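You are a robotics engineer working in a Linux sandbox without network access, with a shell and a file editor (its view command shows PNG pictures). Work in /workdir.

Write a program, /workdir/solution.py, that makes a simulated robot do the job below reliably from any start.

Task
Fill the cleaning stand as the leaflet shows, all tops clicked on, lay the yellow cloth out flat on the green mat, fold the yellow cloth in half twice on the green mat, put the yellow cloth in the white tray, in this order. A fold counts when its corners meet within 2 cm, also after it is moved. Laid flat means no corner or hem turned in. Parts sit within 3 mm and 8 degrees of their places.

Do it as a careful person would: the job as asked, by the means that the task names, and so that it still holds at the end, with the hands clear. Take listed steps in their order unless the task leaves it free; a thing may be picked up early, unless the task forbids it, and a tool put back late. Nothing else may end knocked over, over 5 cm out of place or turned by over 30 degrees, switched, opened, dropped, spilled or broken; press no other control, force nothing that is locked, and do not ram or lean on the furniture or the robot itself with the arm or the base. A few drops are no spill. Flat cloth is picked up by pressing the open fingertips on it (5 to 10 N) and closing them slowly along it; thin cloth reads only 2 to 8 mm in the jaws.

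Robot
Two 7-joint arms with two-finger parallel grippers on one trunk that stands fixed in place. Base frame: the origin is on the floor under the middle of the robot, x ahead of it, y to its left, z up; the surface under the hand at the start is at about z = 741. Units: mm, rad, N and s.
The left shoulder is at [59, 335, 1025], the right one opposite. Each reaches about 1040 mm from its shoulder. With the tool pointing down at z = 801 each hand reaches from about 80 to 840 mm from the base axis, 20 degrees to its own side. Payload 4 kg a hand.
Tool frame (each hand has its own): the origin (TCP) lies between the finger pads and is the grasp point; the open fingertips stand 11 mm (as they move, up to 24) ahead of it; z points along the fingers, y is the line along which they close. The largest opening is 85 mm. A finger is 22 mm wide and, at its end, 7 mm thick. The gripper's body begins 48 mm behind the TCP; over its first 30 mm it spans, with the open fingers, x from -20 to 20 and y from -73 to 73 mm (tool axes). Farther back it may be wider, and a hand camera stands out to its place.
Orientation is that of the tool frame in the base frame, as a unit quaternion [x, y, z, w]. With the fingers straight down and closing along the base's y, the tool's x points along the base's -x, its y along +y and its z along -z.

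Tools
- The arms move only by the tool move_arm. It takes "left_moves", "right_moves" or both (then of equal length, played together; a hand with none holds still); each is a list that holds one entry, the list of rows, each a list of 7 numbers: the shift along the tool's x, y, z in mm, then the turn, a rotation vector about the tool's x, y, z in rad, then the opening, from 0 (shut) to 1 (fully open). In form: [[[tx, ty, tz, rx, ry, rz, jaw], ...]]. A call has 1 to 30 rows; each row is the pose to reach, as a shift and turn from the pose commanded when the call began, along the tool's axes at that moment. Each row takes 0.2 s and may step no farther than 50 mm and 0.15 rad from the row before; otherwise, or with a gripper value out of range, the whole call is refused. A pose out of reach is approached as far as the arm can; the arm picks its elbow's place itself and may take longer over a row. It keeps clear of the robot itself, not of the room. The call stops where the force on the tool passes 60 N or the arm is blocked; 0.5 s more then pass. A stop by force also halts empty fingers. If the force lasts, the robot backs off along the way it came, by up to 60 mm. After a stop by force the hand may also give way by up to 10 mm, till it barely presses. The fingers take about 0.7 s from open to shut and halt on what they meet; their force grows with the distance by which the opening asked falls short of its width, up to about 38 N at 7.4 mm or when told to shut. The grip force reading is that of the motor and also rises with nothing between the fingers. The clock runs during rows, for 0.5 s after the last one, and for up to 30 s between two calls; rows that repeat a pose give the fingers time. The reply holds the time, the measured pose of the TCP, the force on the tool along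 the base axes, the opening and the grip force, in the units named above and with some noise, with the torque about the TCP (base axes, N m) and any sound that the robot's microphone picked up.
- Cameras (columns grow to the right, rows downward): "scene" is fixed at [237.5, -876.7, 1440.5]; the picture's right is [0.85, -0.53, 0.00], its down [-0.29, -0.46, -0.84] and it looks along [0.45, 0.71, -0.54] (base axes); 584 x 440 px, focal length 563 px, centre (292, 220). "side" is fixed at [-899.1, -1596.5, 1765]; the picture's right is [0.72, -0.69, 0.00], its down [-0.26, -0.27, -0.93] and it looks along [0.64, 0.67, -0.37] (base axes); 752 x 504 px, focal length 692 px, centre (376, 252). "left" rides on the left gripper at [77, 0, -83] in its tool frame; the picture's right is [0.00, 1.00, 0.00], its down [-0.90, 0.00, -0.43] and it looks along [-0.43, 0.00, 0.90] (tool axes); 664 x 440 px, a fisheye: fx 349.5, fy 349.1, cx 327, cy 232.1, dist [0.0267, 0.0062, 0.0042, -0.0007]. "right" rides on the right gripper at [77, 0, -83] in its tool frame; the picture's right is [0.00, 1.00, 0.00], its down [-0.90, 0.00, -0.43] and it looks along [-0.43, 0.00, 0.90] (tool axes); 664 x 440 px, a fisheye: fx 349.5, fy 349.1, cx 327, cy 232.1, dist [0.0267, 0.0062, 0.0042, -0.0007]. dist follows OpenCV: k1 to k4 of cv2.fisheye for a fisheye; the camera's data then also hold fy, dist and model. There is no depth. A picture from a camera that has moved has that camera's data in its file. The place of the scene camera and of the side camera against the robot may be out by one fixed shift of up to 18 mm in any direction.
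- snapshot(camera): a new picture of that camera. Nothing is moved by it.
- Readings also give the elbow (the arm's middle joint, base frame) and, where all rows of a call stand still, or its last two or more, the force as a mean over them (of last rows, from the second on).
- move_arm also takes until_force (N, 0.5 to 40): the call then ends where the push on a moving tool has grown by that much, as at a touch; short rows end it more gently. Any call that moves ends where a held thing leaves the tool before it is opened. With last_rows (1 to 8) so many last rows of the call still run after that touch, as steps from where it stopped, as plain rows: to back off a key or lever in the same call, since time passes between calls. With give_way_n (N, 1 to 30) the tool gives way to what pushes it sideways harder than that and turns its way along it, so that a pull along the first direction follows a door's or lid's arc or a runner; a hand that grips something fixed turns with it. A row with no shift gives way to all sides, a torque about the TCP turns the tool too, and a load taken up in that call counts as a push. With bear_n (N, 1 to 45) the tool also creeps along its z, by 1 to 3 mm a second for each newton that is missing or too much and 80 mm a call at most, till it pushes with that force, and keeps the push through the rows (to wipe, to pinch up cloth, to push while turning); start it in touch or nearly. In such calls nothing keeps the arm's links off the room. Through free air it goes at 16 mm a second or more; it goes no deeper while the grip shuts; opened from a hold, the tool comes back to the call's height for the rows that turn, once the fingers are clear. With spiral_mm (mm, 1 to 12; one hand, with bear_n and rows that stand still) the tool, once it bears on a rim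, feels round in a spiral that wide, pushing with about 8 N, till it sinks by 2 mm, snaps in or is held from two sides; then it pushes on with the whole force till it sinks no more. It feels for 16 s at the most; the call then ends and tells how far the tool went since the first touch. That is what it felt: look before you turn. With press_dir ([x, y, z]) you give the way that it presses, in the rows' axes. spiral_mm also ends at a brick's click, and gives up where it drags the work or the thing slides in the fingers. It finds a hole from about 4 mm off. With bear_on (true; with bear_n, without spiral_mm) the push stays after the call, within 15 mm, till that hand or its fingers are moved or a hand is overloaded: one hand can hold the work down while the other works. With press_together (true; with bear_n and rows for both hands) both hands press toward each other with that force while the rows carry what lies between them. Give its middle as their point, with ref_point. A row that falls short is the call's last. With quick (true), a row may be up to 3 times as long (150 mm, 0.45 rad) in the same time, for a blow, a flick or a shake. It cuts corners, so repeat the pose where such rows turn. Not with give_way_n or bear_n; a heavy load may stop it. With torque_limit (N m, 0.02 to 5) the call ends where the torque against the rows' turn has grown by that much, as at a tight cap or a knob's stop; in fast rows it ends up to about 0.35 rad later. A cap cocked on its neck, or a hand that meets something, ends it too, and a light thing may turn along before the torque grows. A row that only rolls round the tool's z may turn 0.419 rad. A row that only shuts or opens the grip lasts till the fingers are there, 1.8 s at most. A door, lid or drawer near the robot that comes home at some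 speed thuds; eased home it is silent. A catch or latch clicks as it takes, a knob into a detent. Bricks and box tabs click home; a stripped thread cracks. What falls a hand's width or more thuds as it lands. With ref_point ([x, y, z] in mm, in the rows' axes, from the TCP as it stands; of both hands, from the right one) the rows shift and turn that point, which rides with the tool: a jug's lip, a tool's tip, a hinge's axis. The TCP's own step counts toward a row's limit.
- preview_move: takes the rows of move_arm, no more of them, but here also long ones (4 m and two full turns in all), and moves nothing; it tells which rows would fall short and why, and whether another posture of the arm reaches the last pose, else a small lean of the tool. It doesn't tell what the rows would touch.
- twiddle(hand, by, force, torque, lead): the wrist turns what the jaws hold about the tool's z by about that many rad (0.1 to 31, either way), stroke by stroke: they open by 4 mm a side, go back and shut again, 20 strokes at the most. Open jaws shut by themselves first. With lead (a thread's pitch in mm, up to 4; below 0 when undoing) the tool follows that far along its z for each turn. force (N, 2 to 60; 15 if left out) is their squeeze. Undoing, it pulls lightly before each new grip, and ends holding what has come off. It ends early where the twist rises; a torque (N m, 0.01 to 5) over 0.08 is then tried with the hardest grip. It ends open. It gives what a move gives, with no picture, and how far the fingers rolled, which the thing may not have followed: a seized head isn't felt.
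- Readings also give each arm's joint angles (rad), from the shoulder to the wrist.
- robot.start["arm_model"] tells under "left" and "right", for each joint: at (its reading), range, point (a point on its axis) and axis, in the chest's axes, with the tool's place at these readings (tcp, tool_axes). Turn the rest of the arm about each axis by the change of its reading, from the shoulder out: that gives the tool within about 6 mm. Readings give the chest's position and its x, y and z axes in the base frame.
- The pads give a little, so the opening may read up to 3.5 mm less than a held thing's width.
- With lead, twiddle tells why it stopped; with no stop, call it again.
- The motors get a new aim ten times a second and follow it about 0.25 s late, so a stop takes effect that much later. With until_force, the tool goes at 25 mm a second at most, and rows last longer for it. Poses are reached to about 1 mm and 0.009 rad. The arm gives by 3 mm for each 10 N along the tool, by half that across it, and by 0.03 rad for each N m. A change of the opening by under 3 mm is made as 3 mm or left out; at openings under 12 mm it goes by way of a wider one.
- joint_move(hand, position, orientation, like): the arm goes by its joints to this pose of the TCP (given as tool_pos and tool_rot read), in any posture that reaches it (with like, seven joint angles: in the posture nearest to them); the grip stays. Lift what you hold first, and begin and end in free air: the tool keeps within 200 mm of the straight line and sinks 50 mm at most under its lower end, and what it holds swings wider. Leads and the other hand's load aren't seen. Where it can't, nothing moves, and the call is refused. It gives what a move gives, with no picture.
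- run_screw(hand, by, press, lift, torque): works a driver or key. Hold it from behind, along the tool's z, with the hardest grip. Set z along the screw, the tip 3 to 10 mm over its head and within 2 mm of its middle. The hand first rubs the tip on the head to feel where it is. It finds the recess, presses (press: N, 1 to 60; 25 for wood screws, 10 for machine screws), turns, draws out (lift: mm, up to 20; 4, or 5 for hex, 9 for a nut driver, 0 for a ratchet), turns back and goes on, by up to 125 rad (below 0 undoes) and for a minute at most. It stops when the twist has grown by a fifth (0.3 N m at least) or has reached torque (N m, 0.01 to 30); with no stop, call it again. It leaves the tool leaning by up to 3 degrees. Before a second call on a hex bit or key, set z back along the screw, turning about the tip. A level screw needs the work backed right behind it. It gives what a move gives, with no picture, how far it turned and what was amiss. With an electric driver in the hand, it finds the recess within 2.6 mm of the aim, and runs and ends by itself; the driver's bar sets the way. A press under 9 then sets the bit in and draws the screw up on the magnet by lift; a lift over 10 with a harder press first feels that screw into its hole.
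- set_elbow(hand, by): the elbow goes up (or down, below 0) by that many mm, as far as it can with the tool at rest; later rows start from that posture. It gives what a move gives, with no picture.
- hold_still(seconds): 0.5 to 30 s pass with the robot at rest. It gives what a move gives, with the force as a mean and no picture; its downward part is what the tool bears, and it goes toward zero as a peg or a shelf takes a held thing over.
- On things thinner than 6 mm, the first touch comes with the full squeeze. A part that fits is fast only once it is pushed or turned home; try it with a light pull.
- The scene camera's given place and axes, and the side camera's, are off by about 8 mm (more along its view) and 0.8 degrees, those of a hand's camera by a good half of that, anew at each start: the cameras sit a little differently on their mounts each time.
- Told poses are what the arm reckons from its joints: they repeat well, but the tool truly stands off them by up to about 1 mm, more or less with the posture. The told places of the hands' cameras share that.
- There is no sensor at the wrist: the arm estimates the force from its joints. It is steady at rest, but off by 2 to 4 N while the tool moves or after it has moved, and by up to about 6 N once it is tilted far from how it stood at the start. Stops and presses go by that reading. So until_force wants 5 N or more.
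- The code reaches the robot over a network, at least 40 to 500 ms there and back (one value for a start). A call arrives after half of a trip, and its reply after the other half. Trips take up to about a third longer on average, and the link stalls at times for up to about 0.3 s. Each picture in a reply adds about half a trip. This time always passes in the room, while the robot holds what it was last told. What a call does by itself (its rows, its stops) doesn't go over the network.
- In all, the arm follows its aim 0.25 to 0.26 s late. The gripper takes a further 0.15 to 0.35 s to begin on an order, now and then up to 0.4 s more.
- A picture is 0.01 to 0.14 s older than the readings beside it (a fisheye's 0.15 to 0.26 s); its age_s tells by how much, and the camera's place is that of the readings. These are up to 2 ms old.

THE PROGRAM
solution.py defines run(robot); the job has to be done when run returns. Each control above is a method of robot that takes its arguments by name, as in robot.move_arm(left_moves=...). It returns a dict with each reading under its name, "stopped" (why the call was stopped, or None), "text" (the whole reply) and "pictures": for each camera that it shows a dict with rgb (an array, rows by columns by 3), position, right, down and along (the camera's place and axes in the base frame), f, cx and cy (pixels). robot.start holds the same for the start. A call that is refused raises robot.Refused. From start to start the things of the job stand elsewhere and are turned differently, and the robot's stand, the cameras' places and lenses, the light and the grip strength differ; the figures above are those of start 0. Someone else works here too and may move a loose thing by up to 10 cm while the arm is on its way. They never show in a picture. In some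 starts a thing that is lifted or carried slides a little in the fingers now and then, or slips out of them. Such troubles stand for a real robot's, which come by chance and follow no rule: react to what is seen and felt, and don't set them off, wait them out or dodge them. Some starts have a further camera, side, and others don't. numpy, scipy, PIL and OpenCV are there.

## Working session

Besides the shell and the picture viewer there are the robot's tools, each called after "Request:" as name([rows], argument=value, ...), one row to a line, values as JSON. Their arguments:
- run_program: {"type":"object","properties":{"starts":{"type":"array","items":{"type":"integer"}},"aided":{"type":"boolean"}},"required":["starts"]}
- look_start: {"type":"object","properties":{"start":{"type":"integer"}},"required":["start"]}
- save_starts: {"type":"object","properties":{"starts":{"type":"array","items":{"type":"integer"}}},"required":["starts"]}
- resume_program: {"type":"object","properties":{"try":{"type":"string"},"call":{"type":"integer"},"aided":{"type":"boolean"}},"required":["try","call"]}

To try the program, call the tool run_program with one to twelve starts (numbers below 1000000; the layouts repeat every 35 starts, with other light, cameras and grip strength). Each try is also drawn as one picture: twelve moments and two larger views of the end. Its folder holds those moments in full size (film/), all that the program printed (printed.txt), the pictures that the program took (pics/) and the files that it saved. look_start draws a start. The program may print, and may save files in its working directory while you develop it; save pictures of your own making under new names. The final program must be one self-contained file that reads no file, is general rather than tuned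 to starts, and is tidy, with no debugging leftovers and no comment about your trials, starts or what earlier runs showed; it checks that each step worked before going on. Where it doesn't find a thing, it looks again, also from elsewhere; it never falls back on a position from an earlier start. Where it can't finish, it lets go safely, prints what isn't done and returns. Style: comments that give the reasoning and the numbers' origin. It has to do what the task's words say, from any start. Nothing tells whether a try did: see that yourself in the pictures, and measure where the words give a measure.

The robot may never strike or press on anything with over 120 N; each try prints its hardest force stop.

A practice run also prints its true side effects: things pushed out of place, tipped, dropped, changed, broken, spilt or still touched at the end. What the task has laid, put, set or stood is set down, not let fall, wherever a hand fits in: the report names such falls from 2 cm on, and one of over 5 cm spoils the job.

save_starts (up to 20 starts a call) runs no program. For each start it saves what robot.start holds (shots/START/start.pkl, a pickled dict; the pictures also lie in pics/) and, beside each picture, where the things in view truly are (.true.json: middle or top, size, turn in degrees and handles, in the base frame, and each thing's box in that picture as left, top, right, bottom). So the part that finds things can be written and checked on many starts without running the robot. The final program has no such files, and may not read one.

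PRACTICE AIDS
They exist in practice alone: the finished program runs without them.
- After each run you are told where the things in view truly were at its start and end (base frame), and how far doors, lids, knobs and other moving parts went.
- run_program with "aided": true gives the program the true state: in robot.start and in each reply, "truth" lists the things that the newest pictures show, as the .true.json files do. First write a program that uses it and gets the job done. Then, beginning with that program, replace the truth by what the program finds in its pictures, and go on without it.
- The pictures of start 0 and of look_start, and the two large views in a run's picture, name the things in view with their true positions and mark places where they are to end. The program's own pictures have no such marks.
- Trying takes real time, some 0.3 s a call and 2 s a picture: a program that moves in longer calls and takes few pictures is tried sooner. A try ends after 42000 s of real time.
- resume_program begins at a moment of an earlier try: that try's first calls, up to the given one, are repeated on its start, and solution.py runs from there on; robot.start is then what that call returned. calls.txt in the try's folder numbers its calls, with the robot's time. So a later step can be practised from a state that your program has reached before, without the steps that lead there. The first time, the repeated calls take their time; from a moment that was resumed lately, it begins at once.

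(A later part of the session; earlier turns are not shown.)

Request:
run_program(starts=[159,177,178,181,182,183,189,192,196,198,204,207], aided=true)

```text
start 159: the program ran to its end; ended at 985 s after 578 calls; force stops 0; side effects: none; picture: runs/090_start159/film.png
truly, at the start (base frame, mm): screen spray bottle middle [534.0, 415.0, 779.0], turned -32.0 degrees; dust blower bulb middle [532.0, 343.0, 775.0], turned -67.0 degrees; glue remover bottle middle [477.0, 477.0, 769.0], turned 1.0 degrees; swab tube middle [465.0, 337.0, 772.0], turned 81.0 degrees; lens brush middle [485.0, 215.0, 769.0], turned -93.0 degrees; spray cap middle [614.0, 258.0, 748.0], turned -59.0 degrees; blower nozzle middle [602.0, 450.0, 743.0], turned 36.0 degrees; dropper cap middle [711.0, 79.0, 745.0], turned 73.0 degrees; swab cap middle [427.0, 232.0, 744.0], turned -10.0 degrees; yellow cloth middle [509.0, -369.0, 753.0], its own corners [[585.0, -381.0, 735.0], [532.0, -438.0, 737.0], [439.0, -348.0, 735.0], [544.0, -270.0, 736.0]], 23% lying open; green mat top [602.0, -22.0, 737.0], turned -95.0 degrees; tray top [827.0, -375.0, 739.0], turned -62.0 degrees; cleaning stand middle [700.0, 301.0, 750.0], turned -95.0 degrees
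truly, at the end (base frame, mm): screen spray bottle middle [706.0, 377.0, 787.0], turned -32.0 degrees; dust blower bulb middle [702.0, 324.0, 783.0], turned -48.0 degrees; glue remover bottle middle [696.0, 275.0, 777.0], turned 2.0 degrees; swab tube middle [695.0, 241.0, 780.0], turned 77.0 degrees; lens brush middle [691.0, 211.0, 777.0], turned -94.0 degrees; spray cap middle [706.0, 377.0, 822.0], turned -115.0 degrees; blower nozzle middle [702.0, 324.0, 837.0], turned -130.0 degrees; dropper cap middle [696.0, 275.0, 805.0], turned -36.0 degrees; swab cap middle [695.0, 241.0, 812.0], turned -11.0 degrees; yellow cloth middle [509.0, -369.0, 753.0], its own corners [[585.0, -381.0, 735.0], [532.0, -438.0, 737.0], [439.0, -348.0, 735.0], [544.0, -270.0, 736.0]], 23% lying open; green mat top [602.0, -22.0, 737.0], turned -95.0 degrees; tray top [827.0, -375.0, 739.0], turned -62.0 degrees; teal mailer left inner wall middle [486.0, -626.0, 736.0], turned to 0.0 degrees (shut 90.0, open 0.0); teal mailer left wall top middle [483.0, -663.0, 736.0], turned to 0.0 degrees (shut 90.0, open 0.0); teal mailer left front ear middle [380.0, -700.0, 736.0], turned to -0.0 degrees (shut 90.0, open 0.0); teal mailer left outer wall middle [480.0, -701.0, 736.0], turned to 0.0 degrees (shut 90.0, open 0.0)
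truly, parts that move: teal mailer left inner wall turns from 90 (shut) to 0 (open) degrees: 0 at the start, 0 to 0 on the way, 0 at the end; teal mailer left wall top turns from 90 (shut) to 0 (open) degrees: 0 at the start, 0 to 0 on the way, 0 at the end; teal mailer left front ear turns from 90 (shut) to 0 (open) degrees: -0 at the start, -0 to -0 on the way, -0 at the end; teal mailer left outer wall turns from 90 (shut) to 0 (open) degrees: 0 at the start, 0 to 0 on the way, 0 at the end; teal mailer left back ear turns from 90 (shut) to 0 (open) degrees: 0 at the start, 0 to 0 on the way, 0 at the end
real 894 s; Not done: fill the cleaning stand; spread, fold and put away the yellow cloth. Reason: the blower nozzle is not in its place.

start 177: the program ran to its end; ended at 1161 s after 534 calls; force stops 0; side effects: none; picture: runs/090_start177/film.png
truly, at the start (base frame, mm): screen spray bottle middle [498.0, 389.0, 779.0], turned -56.0 degrees; dust blower bulb middle [583.0, 349.0, 775.0], turned -86.0 degrees; glue remover bottle middle [502.0, 451.0, 769.0], turned -27.0 degrees; swab tube middle [458.0, 500.0, 772.0], turned -160.0 degrees; lens brush middle [522.0, 280.0, 769.0], turned -80.0 degrees; spray cap middle [598.0, 441.0, 748.0], turned -77.0 degrees; blower nozzle middle [514.0, 523.0, 743.0], turned -177.0 degrees; dropper cap middle [473.0, 311.0, 743.0], turned 106.0 degrees; swab cap middle [575.0, 289.0, 744.0], turned 1.0 degrees; yellow cloth middle [616.0, -276.0, 753.0], its own corners [[705.0, -249.0, 736.0], [658.0, -325.0, 736.0], [533.0, -290.0, 736.0], [615.0, -180.0, 736.0]], 29% lying open; green mat top [650.0, 62.0, 737.0], turned -85.0 degrees; tray top [901.0, -247.0, 739.0], turned -55.0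 degrees; cleaning stand middle [692.0, 397.0, 750.0], turned -85.0 degrees
truly, at the end (base frame, mm): screen spray bottle middle [686.0, 472.0, 787.0], turned -57.0 degrees; dust blower bulb middle [690.0, 418.0, 783.0], turned -91.0 degrees; glue remover bottle middle [693.0, 371.0, 777.0], turned -26.0 degrees; swab tube middle [696.0, 336.0, 780.0], turned -161.0 degrees; lens brush middle [699.0, 306.0, 777.0], turned -80.0 degrees; spray cap middle [686.0, 472.0, 822.0], turned -124.0 degrees; blower nozzle middle [690.0, 418.0, 837.0], turned -97.0 degrees; dropper cap middle [693.0, 371.0, 805.0], turned -107.0 degrees; swab cap middle [696.0, 336.0, 812.0], turned 0.0 degrees; yellow cloth middle [903.0, -239.0, 744.0], its own corners [[808.0, -209.0, 740.0], [818.0, -208.0, 747.0], [812.0, -203.0, 743.0], [807.0, -206.0, 741.0]], 25% lying open; green mat top [650.0, 62.0, 737.0], turned -85.0 degrees; tray top [901.0, -247.0, 739.0], turned -55.0 degrees; teal mailer left front ear middle [546.0, -644.0, 736.0], turned to -0.0 degrees (shut 90.0, open 0.0); teal mailer left inner wall middle [638.0, -553.0, 736.0], turned to 0.0 degrees (shut 90.0, open 0.0); teal mailer left wall top middle [641.0, -590.0, 736.0], turned to 0.0 degrees (shut 90.0, open 0.0); teal mailer left outer wall middle [644.0, -628.0, 736.0], turned to 0.0 degrees (shut 90.0, open 0.0)
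truly, parts that move: teal mailer left front ear turns from 90 (shut) to 0 (open) degrees: -0 at the start, -0 to -0 on the way, -0 at the end; teal mailer left inner wall turns from 90 (shut) to 0 (open) degrees: 0 at the start, 0 to 0 on the way, 0 at the end; teal mailer left wall top turns from 90 (shut) to 0 (open) degrees: 0 at the start, 0 to 0 on the way, 0 at the end; teal mailer left outer wall turns from 90 (shut) to 0 (open) degrees: 0 at the start, 0 to 0 on the way, 0 at the end; teal mailer left back ear turns from 90 (shut) to 0 (open) degrees: 0 at the start, 0 to 0 on the way, 0 at the end; teal mailer left lid wing turns from 90 (shut) to 0 (open) degrees: 0 at the start, 0 to 0 on the way, 0 at the end
real 1737 s; Done.

start 178: the program ran to its end; ended at 1225 s after 576 calls; force stops 0; side effects: none; picture: runs/090_start178/film.png
truly, at the start (base frame, mm): screen spray bottle middle [626.0, 523.0, 778.0], turned -57.0 degrees; dust blower bulb middle [513.0, 400.0, 775.0], turned -139.0 degrees; glue remover bottle middle [613.0, 465.0, 768.0], turned -98.0 degrees; swab tube middle [442.0, 405.0, 771.0], turned -31.0 degrees; lens brush middle [594.0, 351.0, 769.0], turned -121.0 degrees; spray cap middle [433.0, 309.0, 747.0], turned 65.0 degrees; blower nozzle middle [508.0, 323.0, 742.0], turned 141.0 degrees; dropper cap middle [546.0, 504.0, 743.0], turned -163.0 degrees; swab cap middle [587.0, 278.0, 743.0], turned 51.0 degrees; yellow cloth middle [577.0, -286.0, 753.0], its own corners [[658.0, -273.0, 735.0], [633.0, -355.0, 741.0], [512.0, -277.0, 735.0], [597.0, -187.0, 735.0]], 26% lying open; green mat top [669.0, 62.0, 736.0], turned -85.0 degrees; tray top [875.0, -299.0, 738.0], turned -96.0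 degrees; cleaning stand middle [708.0, 397.0, 749.0], turned -85.0 degrees
truly, at the end (base frame, mm): screen spray bottle middle [700.0, 472.0, 786.0], turned -58.0 degrees; dust blower bulb middle [705.0, 419.0, 783.0], turned -159.0 degrees; glue remover bottle middle [709.0, 372.0, 776.0], turned -134.0 degrees; swab tube middle [713.0, 337.0, 779.0], turned -32.0 degrees; lens brush middle [715.0, 307.0, 777.0], turned -122.0 degrees; spray cap middle [700.0, 472.0, 821.0], turned 64.0 degrees; blower nozzle middle [705.0, 419.0, 836.0], turned 79.0 degrees; dropper cap middle [709.0, 372.0, 805.0], turned -97.0 degrees; swab cap middle [713.0, 337.0, 811.0], turned 50.0 degrees; yellow cloth middle [873.0, -293.0, 742.0], its own corners [[815.0, -211.0, 741.0], [821.0, -210.0, 742.0], [822.0, -216.0, 744.0], [811.0, -210.0, 739.0]], 27% lying open; green mat top [669.0, 62.0, 736.0], turned -85.0 degrees; tray top [875.0, -299.0, 738.0], turned -96.0 degrees; teal mailer left front ear middle [573.0, -646.0, 736.0], turned to -0.0 degrees (shut 90.0, open 0.0); teal mailer left inner wall middle [664.0, -554.0, 736.0], turned to 0.0 degrees (shut 90.0, open 0.0); teal mailer left wall top middle [668.0, -591.0, 736.0], turned to 0.0 degrees (shut 90.0, open 0.0); teal mailer left outer wall middle [672.0, -628.0, 736.0], turned to 0.0 degrees (shut 90.0, open 0.0)
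truly, parts that move: teal mailer left front ear turns from 90 (shut) to 0 (open) degrees: -0 at the start, -0 to -0 on the way, -0 at the end; teal mailer left inner wall turns from 90 (shut) to 0 (open) degrees: 0 at the start, 0 to 0 on the way, 0 at the end; teal mailer left wall top turns from 90 (shut) to 0 (open) degrees: 0 at the start, 0 to 0 on the way, 0 at the end; teal mailer left outer wall turns from 90 (shut) to 0 (open) degrees: 0 at the start, 0 to 0 on the way, 0 at the end; teal mailer left back ear turns from 90 (shut) to 0 (open) degrees: 0 at the start, 0 to 0 on the way, 0 at the end; teal mailer left lid wing turns from 90 (shut) to 0 (open) degrees: 0 at the start, 0 to 0 on the way, 0 at the end
real 1779 s; Done.

start 181: the program ran to its end; ended at 1704 s after 774 calls; force stops 0; side effects: none; picture: runs/090_start181/film.png
truly, at the start (base frame, mm): screen spray bottle middle [504.0, 434.0, 781.0], turned 89.0 degrees; dust blower bulb middle [366.0, 471.0, 777.0], turned 40.0 degrees; glue remover bottle middle [538.0, 341.0, 771.0], turned -165.0 degrees; swab tube middle [519.0, 384.0, 774.0], turned 31.0 degrees; lens brush middle [431.0, 240.0, 771.0], turned -79.0 degrees; spray cap middle [427.0, 297.0, 750.0], turned -102.0 degrees; blower nozzle middle [362.0, 274.0, 745.0], turned 88.0 degrees; dropper cap middle [523.0, 284.0, 745.0], turned -70.0 degrees; swab cap middle [436.0, 351.0, 746.0], turned -8.0 degrees; yellow cloth middle [480.0, -315.0, 754.0], its own corners [[561.0, -291.0, 746.0], [533.0, -370.0, 738.0], [409.0, -331.0, 738.0], [401.0, -211.0, 738.0]], 31% lying open; green mat top [581.0, 25.0, 739.0], turned -85.0 degrees; tray top [737.0, -344.0, 741.0], turned -87.0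 degrees; cleaning stand middle [625.0, 359.0, 752.0], turned -85.0 degrees; white tray middle [737.0, -344.0, 749.0], turned -87.0 degrees
truly, at the end (base frame, mm): screen spray bottle middle [618.0, 435.0, 789.0], turned 89.0 degrees; dust blower bulb middle [622.0, 382.0, 785.0], turned 40.0 degrees; glue remover bottle middle [627.0, 334.0, 779.0], turned -165.0 degrees; swab tube middle [628.0, 300.0, 782.0], turned 29.0 degrees; lens brush middle [631.0, 270.0, 779.0], turned -78.0 degrees; spray cap middle [618.0, 435.0, 824.0], turned -102.0 degrees; blower nozzle middle [622.0, 382.0, 839.0], turned 68.0 degrees; dropper cap middle [627.0, 334.0, 807.0], turned 60.0 degrees; swab cap middle [628.0, 300.0, 814.0], turned -9.0 degrees; yellow cloth middle [741.0, -337.0, 747.0], its own corners [[681.0, -256.0, 742.0], [685.0, -267.0, 747.0], [688.0, -260.0, 746.0], [681.0, -255.0, 743.0]], 25% lying open; green mat top [581.0, 25.0, 739.0], turned -85.0 degrees; tray top [737.0, -344.0, 741.0], turned -87.0 degrees; teal mailer left inner wall middle [566.0, -590.0, 738.0], turned to 0.0 degrees (shut 90.0, open 0.0); teal mailer left front ear middle [474.0, -681.0, 738.0], turned to -0.0 degrees (shut 90.0, open 0.0); teal mailer left wall top middle [569.0, -628.0, 738.0], turned to 0.0 degrees (shut 90.0, open 0.0); teal mailer left outer wall middle [572.0, -665.0, 738.0], turned to 0.0 degrees (shut 90.0, open 0.0)
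truly, parts that move: teal mailer left inner wall turns from 90 (shut) to 0 (open) degrees: 0 at the start, 0 to 0 on the way, 0 at the end; teal mailer left front ear turns from 90 (shut) to 0 (open) degrees: -0 at the start, -0 to -0 on the way, -0 at the end; teal mailer left wall top turns from 90 (shut) to 0 (open) degrees: 0 at the start, 0 to 0 on the way, 0 at the end; teal mailer left outer wall turns from 90 (shut) to 0 (open) degrees: 0 at the start, 0 to 0 on the way, 0 at the end; teal mailer left back ear turns from 90 (shut) to 0 (open) degrees: 0 at the start, 0 to 0 on the way, 0 at the end; teal mailer left lid wing turns from 90 (shut) to 0 (open) degrees: 0 at the start, 0 to 0 on the way, 0 at the end
real 3021 s; Done.

start 182: the program ran to its end; ended at 1195 s after 535 calls; force stops 0; side effects: none; picture: runs/090_start182/film.png
truly, at the start (base frame, mm): screen spray bottle middle [621.0, 372.0, 789.0], turned 163.0 degrees; dust blower bulb middle [626.0, 457.0, 785.0], turned -68.0 degrees; glue remover bottle middle [438.0, 259.0, 779.0], turned 92.0 degrees; swab tube middle [626.0, 198.0, 782.0], turned 97.0 degrees; lens brush middle [630.0, 293.0, 779.0], turned -87.0 degrees; spray cap middle [587.0, 253.0, 758.0], turned -49.0 degrees; blower nozzle middle [473.0, 438.0, 753.0], turned -145.0 degrees; dropper cap middle [521.0, 296.0, 753.0], turned 121.0 degrees; swab cap middle [487.0, 380.0, 754.0], turned -73.0 degrees; yellow cloth middle [491.0, -365.0, 764.0], its own corners [[575.0, -359.0, 749.0], [523.0, -422.0, 746.0], [425.0, -369.0, 746.0], [451.0, -248.0, 747.0]], 29% lying open; green mat top [610.0, -22.0, 747.0], turned -96.0 degrees; tray top [738.0, -401.0, 749.0], turned -107.0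 degrees; cleaning stand middle [715.0, 299.0, 760.0], turned -96.0 degrees; white tray middle [738.0, -401.0, 757.0], turned -107.0 degrees
truly, at the end (base frame, mm): screen spray bottle middle [722.0, 374.0, 797.0], turned 162.0 degrees; dust blower bulb middle [716.0, 321.0, 793.0], turned -73.0 degrees; glue remover bottle middle [712.0, 274.0, 787.0], turned 91.0 degrees; swab tube middle [709.0, 239.0, 790.0], turned 96.0 degrees; lens brush middle [705.0, 209.0, 787.0], turned -88.0 degrees; spray cap middle [722.0, 374.0, 832.0], turned -50.0 degrees; blower nozzle middle [716.0, 321.0, 847.0], turned -103.0 degrees; dropper cap middle [712.0, 274.0, 815.0], turned -111.0 degrees; swab cap middle [709.0, 239.0, 822.0], turned -75.0 degrees; yellow cloth middle [720.0, -400.0, 753.0], its own corners [[657.0, -322.0, 751.0], [658.0, -323.0, 752.0], [659.0, -327.0, 755.0], [655.0, -323.0, 750.0]], 26% lying open; green mat top [610.0, -22.0, 747.0], turned -96.0 degrees; tray top [738.0, -401.0, 749.0], turned -107.0 degrees; teal mailer left inner wall middle [481.0, -624.0, 746.0], turned to 0.0 degrees (shut 90.0, open 0.0); teal mailer left wall top middle [477.0, -661.0, 746.0], turned to 0.0 degrees (shut 90.0, open 0.0); teal mailer left front ear middle [373.0, -696.0, 746.0], turned to -0.0 degrees (shut 90.0, open 0.0); teal mailer left outer wall middle [473.0, -698.0, 746.0], turned to 0.0 degrees (shut 90.0, open 0.0)
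truly, parts that move: teal mailer left inner wall turns from 90 (shut) to 0 (open) degrees: 0 at the start, 0 to 0 on the way, 0 at the end; teal mailer left wall top turns from 90 (shut) to 0 (open) degrees: 0 at the start, 0 to 0 on the way, 0 at the end; teal mailer left front ear turns from 90 (shut) to 0 (open) degrees: -0 at the start, -0 to -0 on the way, -0 at the end; teal mailer left outer wall turns from 90 (shut) to 0 (open) degrees: 0 at the start, 0 to 0 on the way, 0 at the end; teal mailer left back ear turns from 90 (shut) to 0 (open) degrees: 0 at the start, 0 to 0 on the way, 0 at the end; teal mailer left lid wing turns from 90 (shut) to 0 (open) degrees: 0 at the start, 0 to 0 on the way, 0 at the end
real 1717 s; Done.

start 183: the program ran to its end; ended at 1411 s after 662 calls; force stops 0; side effects: none; picture: runs/090_start183/film.png
truly, at the start (base frame, mm): screen spray bottle middle [467.0, 432.0, 788.0], turned -62.0 degrees; dust blower bulb middle [555.0, 476.0, 784.0], turned -126.0 degrees; glue remover bottle middle [453.0, 381.0, 778.0], turned -95.0 degrees; swab tube middle [534.0, 419.0, 781.0], turned 174.0 degrees; lens brush middle [518.0, 337.0, 778.0], turned -111.0 degrees; spray cap middle [632.0, 564.0, 757.0], turned 165.0 degrees; blower nozzle middle [403.0, 457.0, 752.0], turned 156.0 degrees; dropper cap middle [428.0, 506.0, 752.0], turned -87.0 degrees; swab cap middle [401.0, 329.0, 753.0], turned 140.0 degrees; yellow cloth middle [404.0, -278.0, 761.0], its own corners [[491.0, -264.0, 753.0], [449.0, -336.0, 745.0], [324.0, -281.0, 745.0], [343.0, -167.0, 745.0]], 31% lying open; green mat top [584.0, 97.0, 746.0], turned -96.0 degrees; tray top [845.0, -239.0, 748.0], turned -84.0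 degrees; cleaning stand middle [691.0, 417.0, 759.0], turned -96.0 degrees
truly, at the end (base frame, mm): screen spray bottle middle [699.0, 493.0, 796.0], turned -85.0 degrees; dust blower bulb middle [693.0, 439.0, 792.0], turned -122.0 degrees; glue remover bottle middle [688.0, 393.0, 786.0], turned -94.0 degrees; swab tube middle [684.0, 358.0, 789.0], turned 172.0 degrees; lens brush middle [680.0, 328.0, 786.0], turned -112.0 degrees; spray cap middle [699.0, 493.0, 831.0], turned 97.0 degrees; blower nozzle middle [693.0, 439.0, 846.0], turned 99.0 degrees; dropper cap middle [688.0, 393.0, 814.0], turned 95.0 degrees; swab cap middle [684.0, 358.0, 821.0], turned 139.0 degrees; yellow cloth middle [849.0, -236.0, 752.0], its own corners [[782.0, -167.0, 749.0], [782.0, -163.0, 755.0], [780.0, -160.0, 751.0], [783.0, -166.0, 750.0]], 25% lying open; green mat top [584.0, 97.0, 746.0], turned -96.0 degrees; tray top [845.0, -239.0, 748.0], turned -84.0 degrees; teal mailer left inner wall middle [452.0, -504.0, 745.0], turned to 0.0 degrees (shut 90.0, open 0.0); teal mailer left wall top middle [447.0, -541.0, 745.0], turned to 0.0 degrees (shut 90.0, open 0.0); teal mailer left outer wall middle [443.0, -578.0, 745.0], turned to 0.0 degrees (shut 90.0, open 0.0); teal mailer left front ear middle [343.0, -575.0, 745.0], turned to -0.0 degrees (shut 90.0, open 0.0)
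truly, parts that move: teal mailer left inner wall turns from 90 (shut) to 0 (open) degrees: 0 at the start, 0 to 0 on the way, 0 at the end; teal mailer left wall top turns from 90 (shut) to 0 (open) degrees: 0 at the start, 0 to 0 on the way, 0 at the end; teal mailer left outer wall turns from 90 (shut) to 0 (open) degrees: 0 at the start, 0 to 0 on the way, 0 at the end; teal mailer left front ear turns from 90 (shut) to 0 (open) degrees: -0 at the start, -0 to -0 on the way, -0 at the end; teal mailer left back ear turns from 90 (shut) to 0 (open) degrees: 0 at the start, 0 to 0 on the way, 0 at the end; teal mailer left lid wing turns from 90 (shut) to 0 (open) degrees: 0 at the start, 0 to 0 on the way, 0 at the end
real 1757 s; Done.

start 189: the program ran to its end; ended at 1239 s after 557 calls; force stops 0; side effects: none; picture: runs/090_start189/film.png
truly, at the start (base frame, mm): screen spray bottle middle [520.0, 434.0, 789.0], turned -106.0 degrees; dust blower bulb middle [482.0, 291.0, 786.0], turned 106.0 degrees; glue remover bottle middle [515.0, 374.0, 779.0], turned -64.0 degrees; swab tube middle [385.0, 281.0, 782.0], turned 9.0 degrees; lens brush middle [569.0, 314.0, 780.0], turned -76.0 degrees; spray cap middle [402.0, 366.0, 758.0], turned 95.0 degrees; blower nozzle middle [454.0, 438.0, 753.0], turned -30.0 degrees; dropper cap middle [365.0, 503.0, 754.0], turned 97.0 degrees; swab cap middle [508.0, 482.0, 754.0], turned 86.0 degrees; yellow cloth middle [518.0, -348.0, 763.0], its own corners [[597.0, -316.0, 746.0], [571.0, -398.0, 747.0], [443.0, -370.0, 746.0], [438.0, -243.0, 746.0]], 31% lying open; green mat top [575.0, 53.0, 747.0], turned -89.0 degrees; tray top [740.0, -292.0, 749.0], turned -66.0 degrees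; cleaning stand middle [642.0, 383.0, 760.0], turned -89.0 degrees; leaflet middle [920.0, 329.0, 878.0], turned -89.0 degrees
truly, at the end (base frame, mm): screen spray bottle middle [640.0, 459.0, 797.0], turned -106.0 degrees; dust blower bulb middle [642.0, 405.0, 794.0], turned 104.0 degrees; glue remover bottle middle [642.0, 358.0, 787.0], turned -63.0 degrees; swab tube middle [643.0, 323.0, 790.0], turned 8.0 degrees; lens brush middle [642.0, 293.0, 788.0], turned -41.0 degrees; spray cap middle [640.0, 459.0, 832.0], turned 95.0 degrees; blower nozzle middle [642.0, 405.0, 847.0], turned -120.0 degrees; dropper cap middle [642.0, 358.0, 816.0], turned 70.0 degrees; swab cap middle [643.0, 323.0, 822.0], turned 86.0 degrees; yellow cloth middle [738.0, -295.0, 754.0], its own corners [[659.0, -239.0, 750.0], [667.0, -253.0, 764.0], [655.0, -241.0, 757.0], [658.0, -236.0, 752.0]], 25% lying open; green mat top [575.0, 53.0, 747.0], turned -89.0 degrees; tray top [740.0, -292.0, 749.0], turned -66.0 degrees; teal mailer left inner wall middle [516.0, -560.0, 747.0], turned to 0.0 degrees (shut 90.0, open 0.0); teal mailer left wall top middle [516.0, -597.0, 747.0], turned to 0.0 degrees (shut 90.0, open 0.0); teal mailer left front ear middle [417.0, -644.0, 747.0], turned to -0.0 degrees (shut 90.0, open 0.0); teal mailer left outer wall middle [517.0, -635.0, 747.0], turned to 0.0 degrees (shut 90.0, open 0.0)
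truly, parts that move: teal mailer left inner wall turns from 90 (shut) to 0 (open) degrees: 0 at the start, 0 to 0 on the way, 0 at the end; teal mailer left wall top turns from 90 (shut) to 0 (open) degrees: 0 at the start, 0 to 0 on the way, 0 at the end; teal mailer left front ear turns from 90 (shut) to 0 (open) degrees: -0 at the start, -0 to -0 on the way, -0 at the end; teal mailer left outer wall turns from 90 (shut) to 0 (open) degrees: 0 at the start, 0 to 0 on the way, 0 at the end; teal mailer left back ear turns from 90 (shut) to 0 (open) degrees: 0 at the start, 0 to 0 on the way, 0 at the end; teal mailer left lid wing turns from 90 (shut) to 0 (open) degrees: 0 at the start, 0 to 0 on the way, 0 at the end
real 1818 s; Done.

start 192: the program ran to its end; ended at 1063 s after 492 calls; force stops 0; side effects: none; picture: runs/090_start192/film.png
truly, at the start (base frame, mm): screen spray bottle middle [420.0, 368.0, 785.0], turned -84.0 degrees; dust blower bulb middle [569.0, 360.0, 782.0], turned -26.0 degrees; glue remover bottle middle [392.0, 537.0, 775.0], turned -6.0 degrees; swab tube middle [385.0, 313.0, 778.0], turned -66.0 degrees; lens brush middle [433.0, 312.0, 776.0], turned -75.0 degrees; spray cap middle [349.0, 480.0, 754.0], turned -73.0 degrees; blower nozzle middle [562.0, 419.0, 749.0], turned 25.0 degrees; dropper cap middle [463.0, 384.0, 750.0], turned 107.0 degrees; swab cap middle [529.0, 567.0, 750.0], turned 52.0 degrees; yellow cloth middle [553.0, -315.0, 761.0], its own corners [[619.0, -242.0, 742.0], [644.0, -332.0, 742.0], [503.0, -396.0, 742.0], [469.0, -258.0, 742.0]], 30% lying open; green mat top [609.0, 102.0, 743.0], turned -83.0 degrees; tray top [926.0, -136.0, 745.0], turned -116.0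 degrees; cleaning stand middle [640.0, 438.0, 756.0], turned -83.0 degrees
truly, at the end (base frame, mm): screen spray bottle middle [631.0, 514.0, 793.0], turned -83.0 degrees; dust blower bulb middle [638.0, 461.0, 790.0], turned -29.0 degrees; glue remover bottle middle [643.0, 414.0, 783.0], turned -5.0 degrees; swab tube middle [648.0, 379.0, 786.0], turned -100.0 degrees; lens brush middle [650.0, 349.0, 784.0], turned -76.0 degrees; spray cap middle [631.0, 514.0, 828.0], turned -71.0 degrees; blower nozzle middle [638.0, 461.0, 843.0], turned -89.0 degrees; dropper cap middle [643.0, 414.0, 812.0], turned -102.0 degrees; swab cap middle [648.0, 379.0, 818.0], turned 52.0 degrees; yellow cloth middle [932.0, -132.0, 750.0], its own corners [[905.0, -40.0, 746.0], [899.0, -41.0, 754.0], [900.0, -37.0, 750.0], [904.0, -38.0, 748.0]], 25% lying open; green mat top [609.0, 102.0, 743.0], turned -83.0 degrees; tray top [926.0, -136.0, 745.0], turned -116.0 degrees; teal mailer left front ear middle [526.0, -607.0, 743.0], turned to -0.0 degrees (shut 90.0, open 0.0); teal mailer left inner wall middle [615.0, -513.0, 743.0], turned to 0.0 degrees (shut 90.0, open 0.0); teal mailer left wall top middle [619.0, -550.0, 743.0], turned to 0.0 degrees (shut 90.0, open 0.0); teal mailer left outer wall middle [624.0, -588.0, 743.0], turned to 0.0 degrees (shut 90.0, open 0.0)
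truly, parts that move: teal mailer left front ear turns from 90 (shut) to 0 (open) degrees: -0 at the start, -0 to -0 on the way, -0 at the end; teal mailer left inner wall turns from 90 (shut) to 0 (open) degrees: 0 at the start, 0 to 0 on the way, 0 at the end; teal mailer left wall top turns from 90 (shut) to 0 (open) degrees: 0 at the start, 0 to 0 on the way, 0 at the end; teal mailer left outer wall turns from 90 (shut) to 0 (open) degrees: 0 at the start, 0 to 0 on the way, 0 at the end; teal mailer left back ear turns from 90 (shut) to 0 (open) degrees: 0 at the start, 0 to 0 on the way, 0 at the end; teal mailer left lid wing turns from 90 (shut) to 0 (open) degrees: 0 at the start, 0 to 0 on the way, 0 at the end
real 1466 s; Done.

start 196: the program ran to its end; ended at 2492 s after 1066 calls; force stops 0; side effects: none; picture: runs/090_start196/film.png
truly, at the start (base frame, mm): screen spray bottle middle [461.0, 386.0, 794.0], turned 101.0 degrees; dust blower bulb middle [523.0, 490.0, 790.0], turned 164.0 degrees; glue remover bottle middle [591.0, 421.0, 784.0], turned 45.0 degrees; swab tube middle [518.0, 307.0, 787.0], turned 104.0 degrees; lens brush middle [576.0, 303.0, 784.0], turned -112.0 degrees; spray cap middle [649.0, 426.0, 763.0], turned -5.0 degrees; blower nozzle middle [498.0, 236.0, 758.0], turned 173.0 degrees; dropper cap middle [665.0, 497.0, 758.0], turned 150.0 degrees; swab cap middle [645.0, 314.0, 759.0], turned -93.0 degrees; yellow cloth middle [652.0, -413.0, 770.0], its own corners [[720.0, -364.0, 751.0], [729.0, -444.0, 751.0], [590.0, -456.0, 751.0], [637.0, -325.0, 770.0]], 23% lying open; green mat top [687.0, 9.0, 752.0], turned -86.0 degrees; tray top [897.0, -335.0, 754.0], turned -100.0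 degrees; cleaning stand middle [734.0, 343.0, 765.0], turned -86.0 degrees
truly, at the end (base frame, mm): screen spray bottle middle [728.0, 417.0, 802.0], turned 101.0 degrees; dust blower bulb middle [733.0, 364.0, 798.0], turned 162.0 degrees; glue remover bottle middle [736.0, 316.0, 792.0], turned 46.0 degrees; swab tube middle [737.0, 282.0, 795.0], turned -143.0 degrees; lens brush middle [739.0, 252.0, 792.0], turned -112.0 degrees; spray cap middle [728.0, 417.0, 837.0], turned -41.0 degrees; blower nozzle middle [733.0, 365.0, 852.0], turned -101.0 degrees; dropper cap middle [736.0, 316.0, 820.0], turned 73.0 degrees; swab cap middle [737.0, 282.0, 827.0], turned -54.0 degrees; yellow cloth middle [885.0, -327.0, 758.0], its own corners [[824.0, -249.0, 756.0], [826.0, -247.0, 756.0], [828.0, -251.0, 761.0], [821.0, -252.0, 755.0]], 26% lying open; green mat top [687.0, 9.0, 752.0], turned -86.0 degrees; tray top [897.0, -335.0, 754.0], turned -100.0 degrees; teal mailer left front ear middle [571.0, -696.0, 751.0], turned to -0.0 degrees (shut 90.0, open 0.0); teal mailer left inner wall middle [665.0, -606.0, 751.0], turned to 0.0 degrees (shut 90.0, open 0.0); teal mailer left wall top middle [668.0, -643.0, 751.0], turned to 0.0 degrees (shut 90.0, open 0.0)
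truly, parts that move: teal mailer left front ear turns from 90 (shut) to 0 (open) degrees: -0 at the start, -0 to -0 on the way, -0 at the end; teal mailer left inner wall turns from 90 (shut) to 0 (open) degrees: 0 at the start, 0 to 0 on the way, 0 at the end; teal mailer left wall top turns from 90 (shut) to 0 (open) degrees: 0 at the start, 0 to 0 on the way, 0 at the end; teal mailer left back ear turns from 90 (shut) to 0 (open) degrees: 0 at the start, 0 to 0 on the way, 0 at the end; teal mailer left outer wall turns from 90 (shut) to 0 (open) degrees: 0 at the start, 0 to 0 on the way, 0 at the end; teal mailer left lid wing turns from 90 (shut) to 0 (open) degrees: 0 at the start, 0 to 0 on the way, 0 at the end
real 4264 s; Done.

start 198: the program ran to its end; ended at 1495 s after 681 calls; force stops 0; side effects: none; picture: runs/090_start198/film.png
truly, at the start (base frame, mm): screen spray bottle middle [517.0, 191.0, 786.0], turned 61.0 degrees; dust blower bulb middle [480.0, 337.0, 782.0], turned 113.0 degrees; glue remover bottle middle [544.0, 317.0, 776.0], turned -52.0 degrees; swab tube middle [432.0, 444.0, 779.0], turned -113.0 degrees; lens brush middle [507.0, 243.0, 776.0], turned -63.0 degrees; spray cap middle [586.0, 366.0, 755.0], turned 15.0 degrees; blower nozzle middle [438.0, 237.0, 750.0], turned -33.0 degrees; dropper cap middle [483.0, 422.0, 750.0], turned 59.0 degrees; swab cap middle [534.0, 426.0, 751.0], turned 155.0 degrees; yellow cloth middle [443.0, -399.0, 760.0], its own corners [[528.0, -368.0, 743.0], [504.0, -449.0, 744.0], [367.0, -429.0, 743.0], [366.0, -291.0, 745.0]], 31% lying open; green mat top [589.0, -37.0, 744.0], turned -94.0 degrees; tray top [687.0, -427.0, 746.0], turned -80.0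 degrees; cleaning stand middle [680.0, 288.0, 757.0], turned -94.0 degrees
truly, at the end (base frame, mm): screen spray bottle middle [684.0, 364.0, 794.0], turned 53.0 degrees; dust blower bulb middle [681.0, 311.0, 790.0], turned 99.0 degrees; glue remover bottle middle [678.0, 263.0, 784.0], turned -53.0 degrees; swab tube middle [675.0, 228.0, 787.0], turned -115.0 degrees; lens brush middle [673.0, 198.0, 784.0], turned -64.0 degrees; spray cap middle [684.0, 364.0, 829.0], turned 14.0 degrees; blower nozzle middle [681.0, 311.0, 844.0], turned 46.0 degrees; dropper cap middle [678.0, 263.0, 812.0], turned 138.0 degrees; swab cap middle [675.0, 228.0, 819.0], turned 108.0 degrees; yellow cloth middle [683.0, -427.0, 750.0], its own corners [[605.0, -364.0, 748.0], [611.0, -363.0, 750.0], [611.0, -367.0, 752.0], [602.0, -365.0, 747.0]], 27% lying open; green mat top [589.0, -37.0, 744.0], turned -94.0 degrees; tray top [687.0, -427.0, 746.0], turned -80.0 degrees; teal mailer left inner wall middle [486.0, -644.0, 743.0], turned to 0.0 degrees (shut 90.0, open 0.0); teal mailer left wall top middle [483.0, -681.0, 743.0], turned to 0.0 degrees (shut 90.0, open 0.0); teal mailer left front ear middle [381.0, -720.0, 743.0], turned to -0.0 degrees (shut 90.0, open 0.0); teal mailer left outer wall middle [481.0, -719.0, 743.0], turned to 0.0 degrees (shut 90.0, open 0.0)
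truly, parts that move: teal mailer left inner wall turns from 90 (shut) to 0 (open) degrees: 0 at the start, 0 to 0 on the way, 0 at the end; teal mailer left wall top turns from 90 (shut) to 0 (open) degrees: 0 at the start, 0 to 0 on the way, 0 at the end; teal mailer left front ear turns from 90 (shut) to 0 (open) degrees: -0 at the start, -0 to -0 on the way, -0 at the end; teal mailer left outer wall turns from 90 (shut) to 0 (open) degrees: 0 at the start, 0 to 0 on the way, 0 at the end; teal mailer left back ear turns from 90 (shut) to 0 (open) degrees: 0 at the start, 0 to 0 on the way, 0 at the end; teal mailer left lid wing turns from 90 (shut) to 0 (open) degrees: 0 at the start, 0 to 0 on the way, 0 at the end
real 1930 s; Done.

start 204: the program ran to its end; ended at 1514 s after 634 calls; force stops 0; side effects: none; picture: runs/090_start204/film.png
truly, at the start (base frame, mm): screen spray bottle middle [560.0, 422.0, 790.0], turned -122.0 degrees; dust blower bulb middle [367.0, 205.0, 786.0], turned 138.0 degrees; glue remover bottle middle [454.0, 434.0, 780.0], turned 0.0 degrees; swab tube middle [522.0, 200.0, 783.0], turned -94.0 degrees; lens brush middle [425.0, 263.0, 780.0], turned -134.0 degrees; spray cap middle [603.0, 248.0, 759.0], turned 43.0 degrees; blower nozzle middle [588.0, 331.0, 754.0], turned 163.0 degrees; dropper cap middle [470.0, 222.0, 754.0], turned 84.0 degrees; swab cap middle [470.0, 387.0, 755.0], turned -40.0 degrees; yellow cloth middle [444.0, -417.0, 762.0], its own corners [[529.0, -385.0, 747.0], [506.0, -467.0, 748.0], [374.0, -437.0, 747.0], [349.0, -326.0, 747.0]], 31% lying open; green mat top [570.0, -34.0, 748.0], turned -96.0 degrees; tray top [756.0, -412.0, 750.0], turned -107.0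 degrees; cleaning stand middle [675.0, 287.0, 761.0], turned -96.0 degrees; leaflet middle [921.0, 181.0, 878.0], turned -97.0 degrees
truly, at the end (base frame, mm): screen spray bottle middle [682.0, 362.0, 798.0], turned -123.0 degrees; dust blower bulb middle [677.0, 309.0, 794.0], turned 140.0 degrees; glue remover bottle middle [672.0, 262.0, 788.0], turned 1.0 degrees; swab tube middle [667.0, 227.0, 791.0], turned -95.0 degrees; lens brush middle [664.0, 198.0, 788.0], turned -133.0 degrees; spray cap middle [682.0, 362.0, 833.0], turned -37.0 degrees; blower nozzle middle [677.0, 309.0, 848.0], turned -116.0 degrees; dropper cap middle [672.0, 262.0, 816.0], turned 61.0 degrees; swab cap middle [667.0, 227.0, 823.0], turned -42.0 degrees; yellow cloth middle [753.0, -405.0, 754.0], its own corners [[702.0, -322.0, 751.0], [700.0, -327.0, 759.0], [700.0, -321.0, 754.0], [701.0, -318.0, 752.0]], 25% lying open; green mat top [570.0, -34.0, 748.0], turned -96.0 degrees; tray top [756.0, -412.0, 750.0], turned -107.0 degrees; teal mailer left inner wall middle [440.0, -635.0, 747.0], turned to 0.0 degrees (shut 90.0, open 0.0); teal mailer left wall top middle [436.0, -672.0, 747.0], turned to 0.0 degrees (shut 90.0, open 0.0); teal mailer left outer wall middle [432.0, -710.0, 747.0], turned to 0.0 degrees (shut 90.0, open 0.0); teal mailer left front ear middle [332.0, -707.0, 747.0], turned to -0.0 degrees (shut 90.0, open 0.0)
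truly, parts that move: teal mailer left inner wall turns from 90 (shut) to 0 (open) degrees: 0 at the start, 0 to 0 on the way, 0 at the end; teal mailer left wall top turns from 90 (shut) to 0 (open) degrees: 0 at the start, 0 to 0 on the way, 0 at the end; teal mailer left outer wall turns from 90 (shut) to 0 (open) degrees: 0 at the start, 0 to 0 on the way, 0 at the end; teal mailer left front ear turns from 90 (shut) to 0 (open) degrees: -0 at the start, -0 to -0 on the way, -0 at the end; teal mailer left back ear turns from 90 (shut) to 0 (open) degrees: 0 at the start, 0 to 0 on the way, 0 at the end; teal mailer left lid wing turns from 90 (shut) to 0 (open) degrees: 0 at the start, 0 to 0 on the way, 0 at the end
real 2333 s; Done.

start 207: the program ran to its end; ended at 1689 s after 762 calls; force stops 0; side effects: none; picture: runs/090_start207/film.png
truly, at the start (base frame, mm): screen spray bottle middle [593.0, 341.0, 778.0], turned 99.0 degrees; dust blower bulb middle [525.0, 439.0, 774.0], turned -130.0 degrees; glue remover bottle middle [457.0, 368.0, 768.0], turned 56.0 degrees; swab tube middle [595.0, 527.0, 771.0], turned -78.0 degrees; lens brush middle [542.0, 376.0, 768.0], turned -104.0 degrees; spray cap middle [526.0, 291.0, 747.0], turned 118.0 degrees; blower nozzle middle [395.0, 513.0, 742.0], turned 133.0 degrees; dropper cap middle [454.0, 299.0, 742.0], turned -128.0 degrees; swab cap middle [536.0, 505.0, 743.0], turned -34.0 degrees; yellow cloth middle [614.0, -365.0, 753.0], its own corners [[692.0, -355.0, 744.0], [657.0, -426.0, 736.0], [547.0, -355.0, 736.0], [625.0, -260.0, 737.0]], 24% lying open; green mat top [661.0, 55.0, 736.0], turned -84.0 degrees; tray top [869.0, -291.0, 738.0], turned -93.0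 degrees; cleaning stand middle [694.0, 391.0, 749.0], turned -84.0 degrees
truly, at the end (base frame, mm): screen spray bottle middle [685.0, 465.0, 786.0], turned 98.0 degrees; dust blower bulb middle [692.0, 412.0, 782.0], turned -132.0 degrees; glue remover bottle middle [696.0, 365.0, 776.0], turned 54.0 degrees; swab tube middle [700.0, 331.0, 779.0], turned -80.0 degrees; lens brush middle [703.0, 300.0, 776.0], turned -105.0 degrees; spray cap middle [685.0, 465.0, 821.0], turned 117.0 degrees; blower nozzle middle [692.0, 412.0, 836.0], turned -98.0 degrees; dropper cap middle [696.0, 365.0, 804.0], turned 143.0 degrees; swab cap middle [700.0, 330.0, 811.0], turned -36.0 degrees; yellow cloth middle [852.0, -288.0, 742.0], its own corners [[778.0, -225.0, 747.0], [774.0, -227.0, 745.0], [773.0, -225.0, 741.0], [771.0, -231.0, 739.0]], 26% lying open; green mat top [661.0, 55.0, 736.0], turned -84.0 degrees; tray top [869.0, -291.0, 738.0], turned -93.0 degrees; teal mailer left front ear middle [576.0, -654.0, 735.0], turned to -0.0 degrees (shut 90.0, open 0.0); teal mailer left inner wall middle [666.0, -560.0, 735.0], turned to 0.0 degrees (shut 90.0, open 0.0); teal mailer left wall top middle [670.0, -597.0, 735.0], turned to 0.0 degrees (shut 90.0, open 0.0); teal mailer left outer wall middle [674.0, -635.0, 735.0], turned to 0.0 degrees (shut 90.0, open 0.0)
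truly, parts that move: teal mailer left front ear turns from 90 (shut) to 0 (open) degrees: -0 at the start, -0 to -0 on the way, -0 at the end; teal mailer left inner wall turns from 90 (shut) to 0 (open) degrees: 0 at the start, 0 to 0 on the way, 0 at the end; teal mailer left wall top turns from 90 (shut) to 0 (open) degrees: 0 at the start, 0 to 0 on the way, 0 at the end; teal mailer left outer wall turns from 90 (shut) to 0 (open) degrees: 0 at the start, 0 to 0 on the way, 0 at the end; teal mailer left back ear turns from 90 (shut) to 0 (open) degrees: 0 at the start, 0 to 0 on the way, 0 at the end; teal mailer left lid wing turns from 90 (shut) to 0 (open) degrees: 0 at the start, 0 to 0 on the way, 0 at the end
real 3103 s; Done.
```

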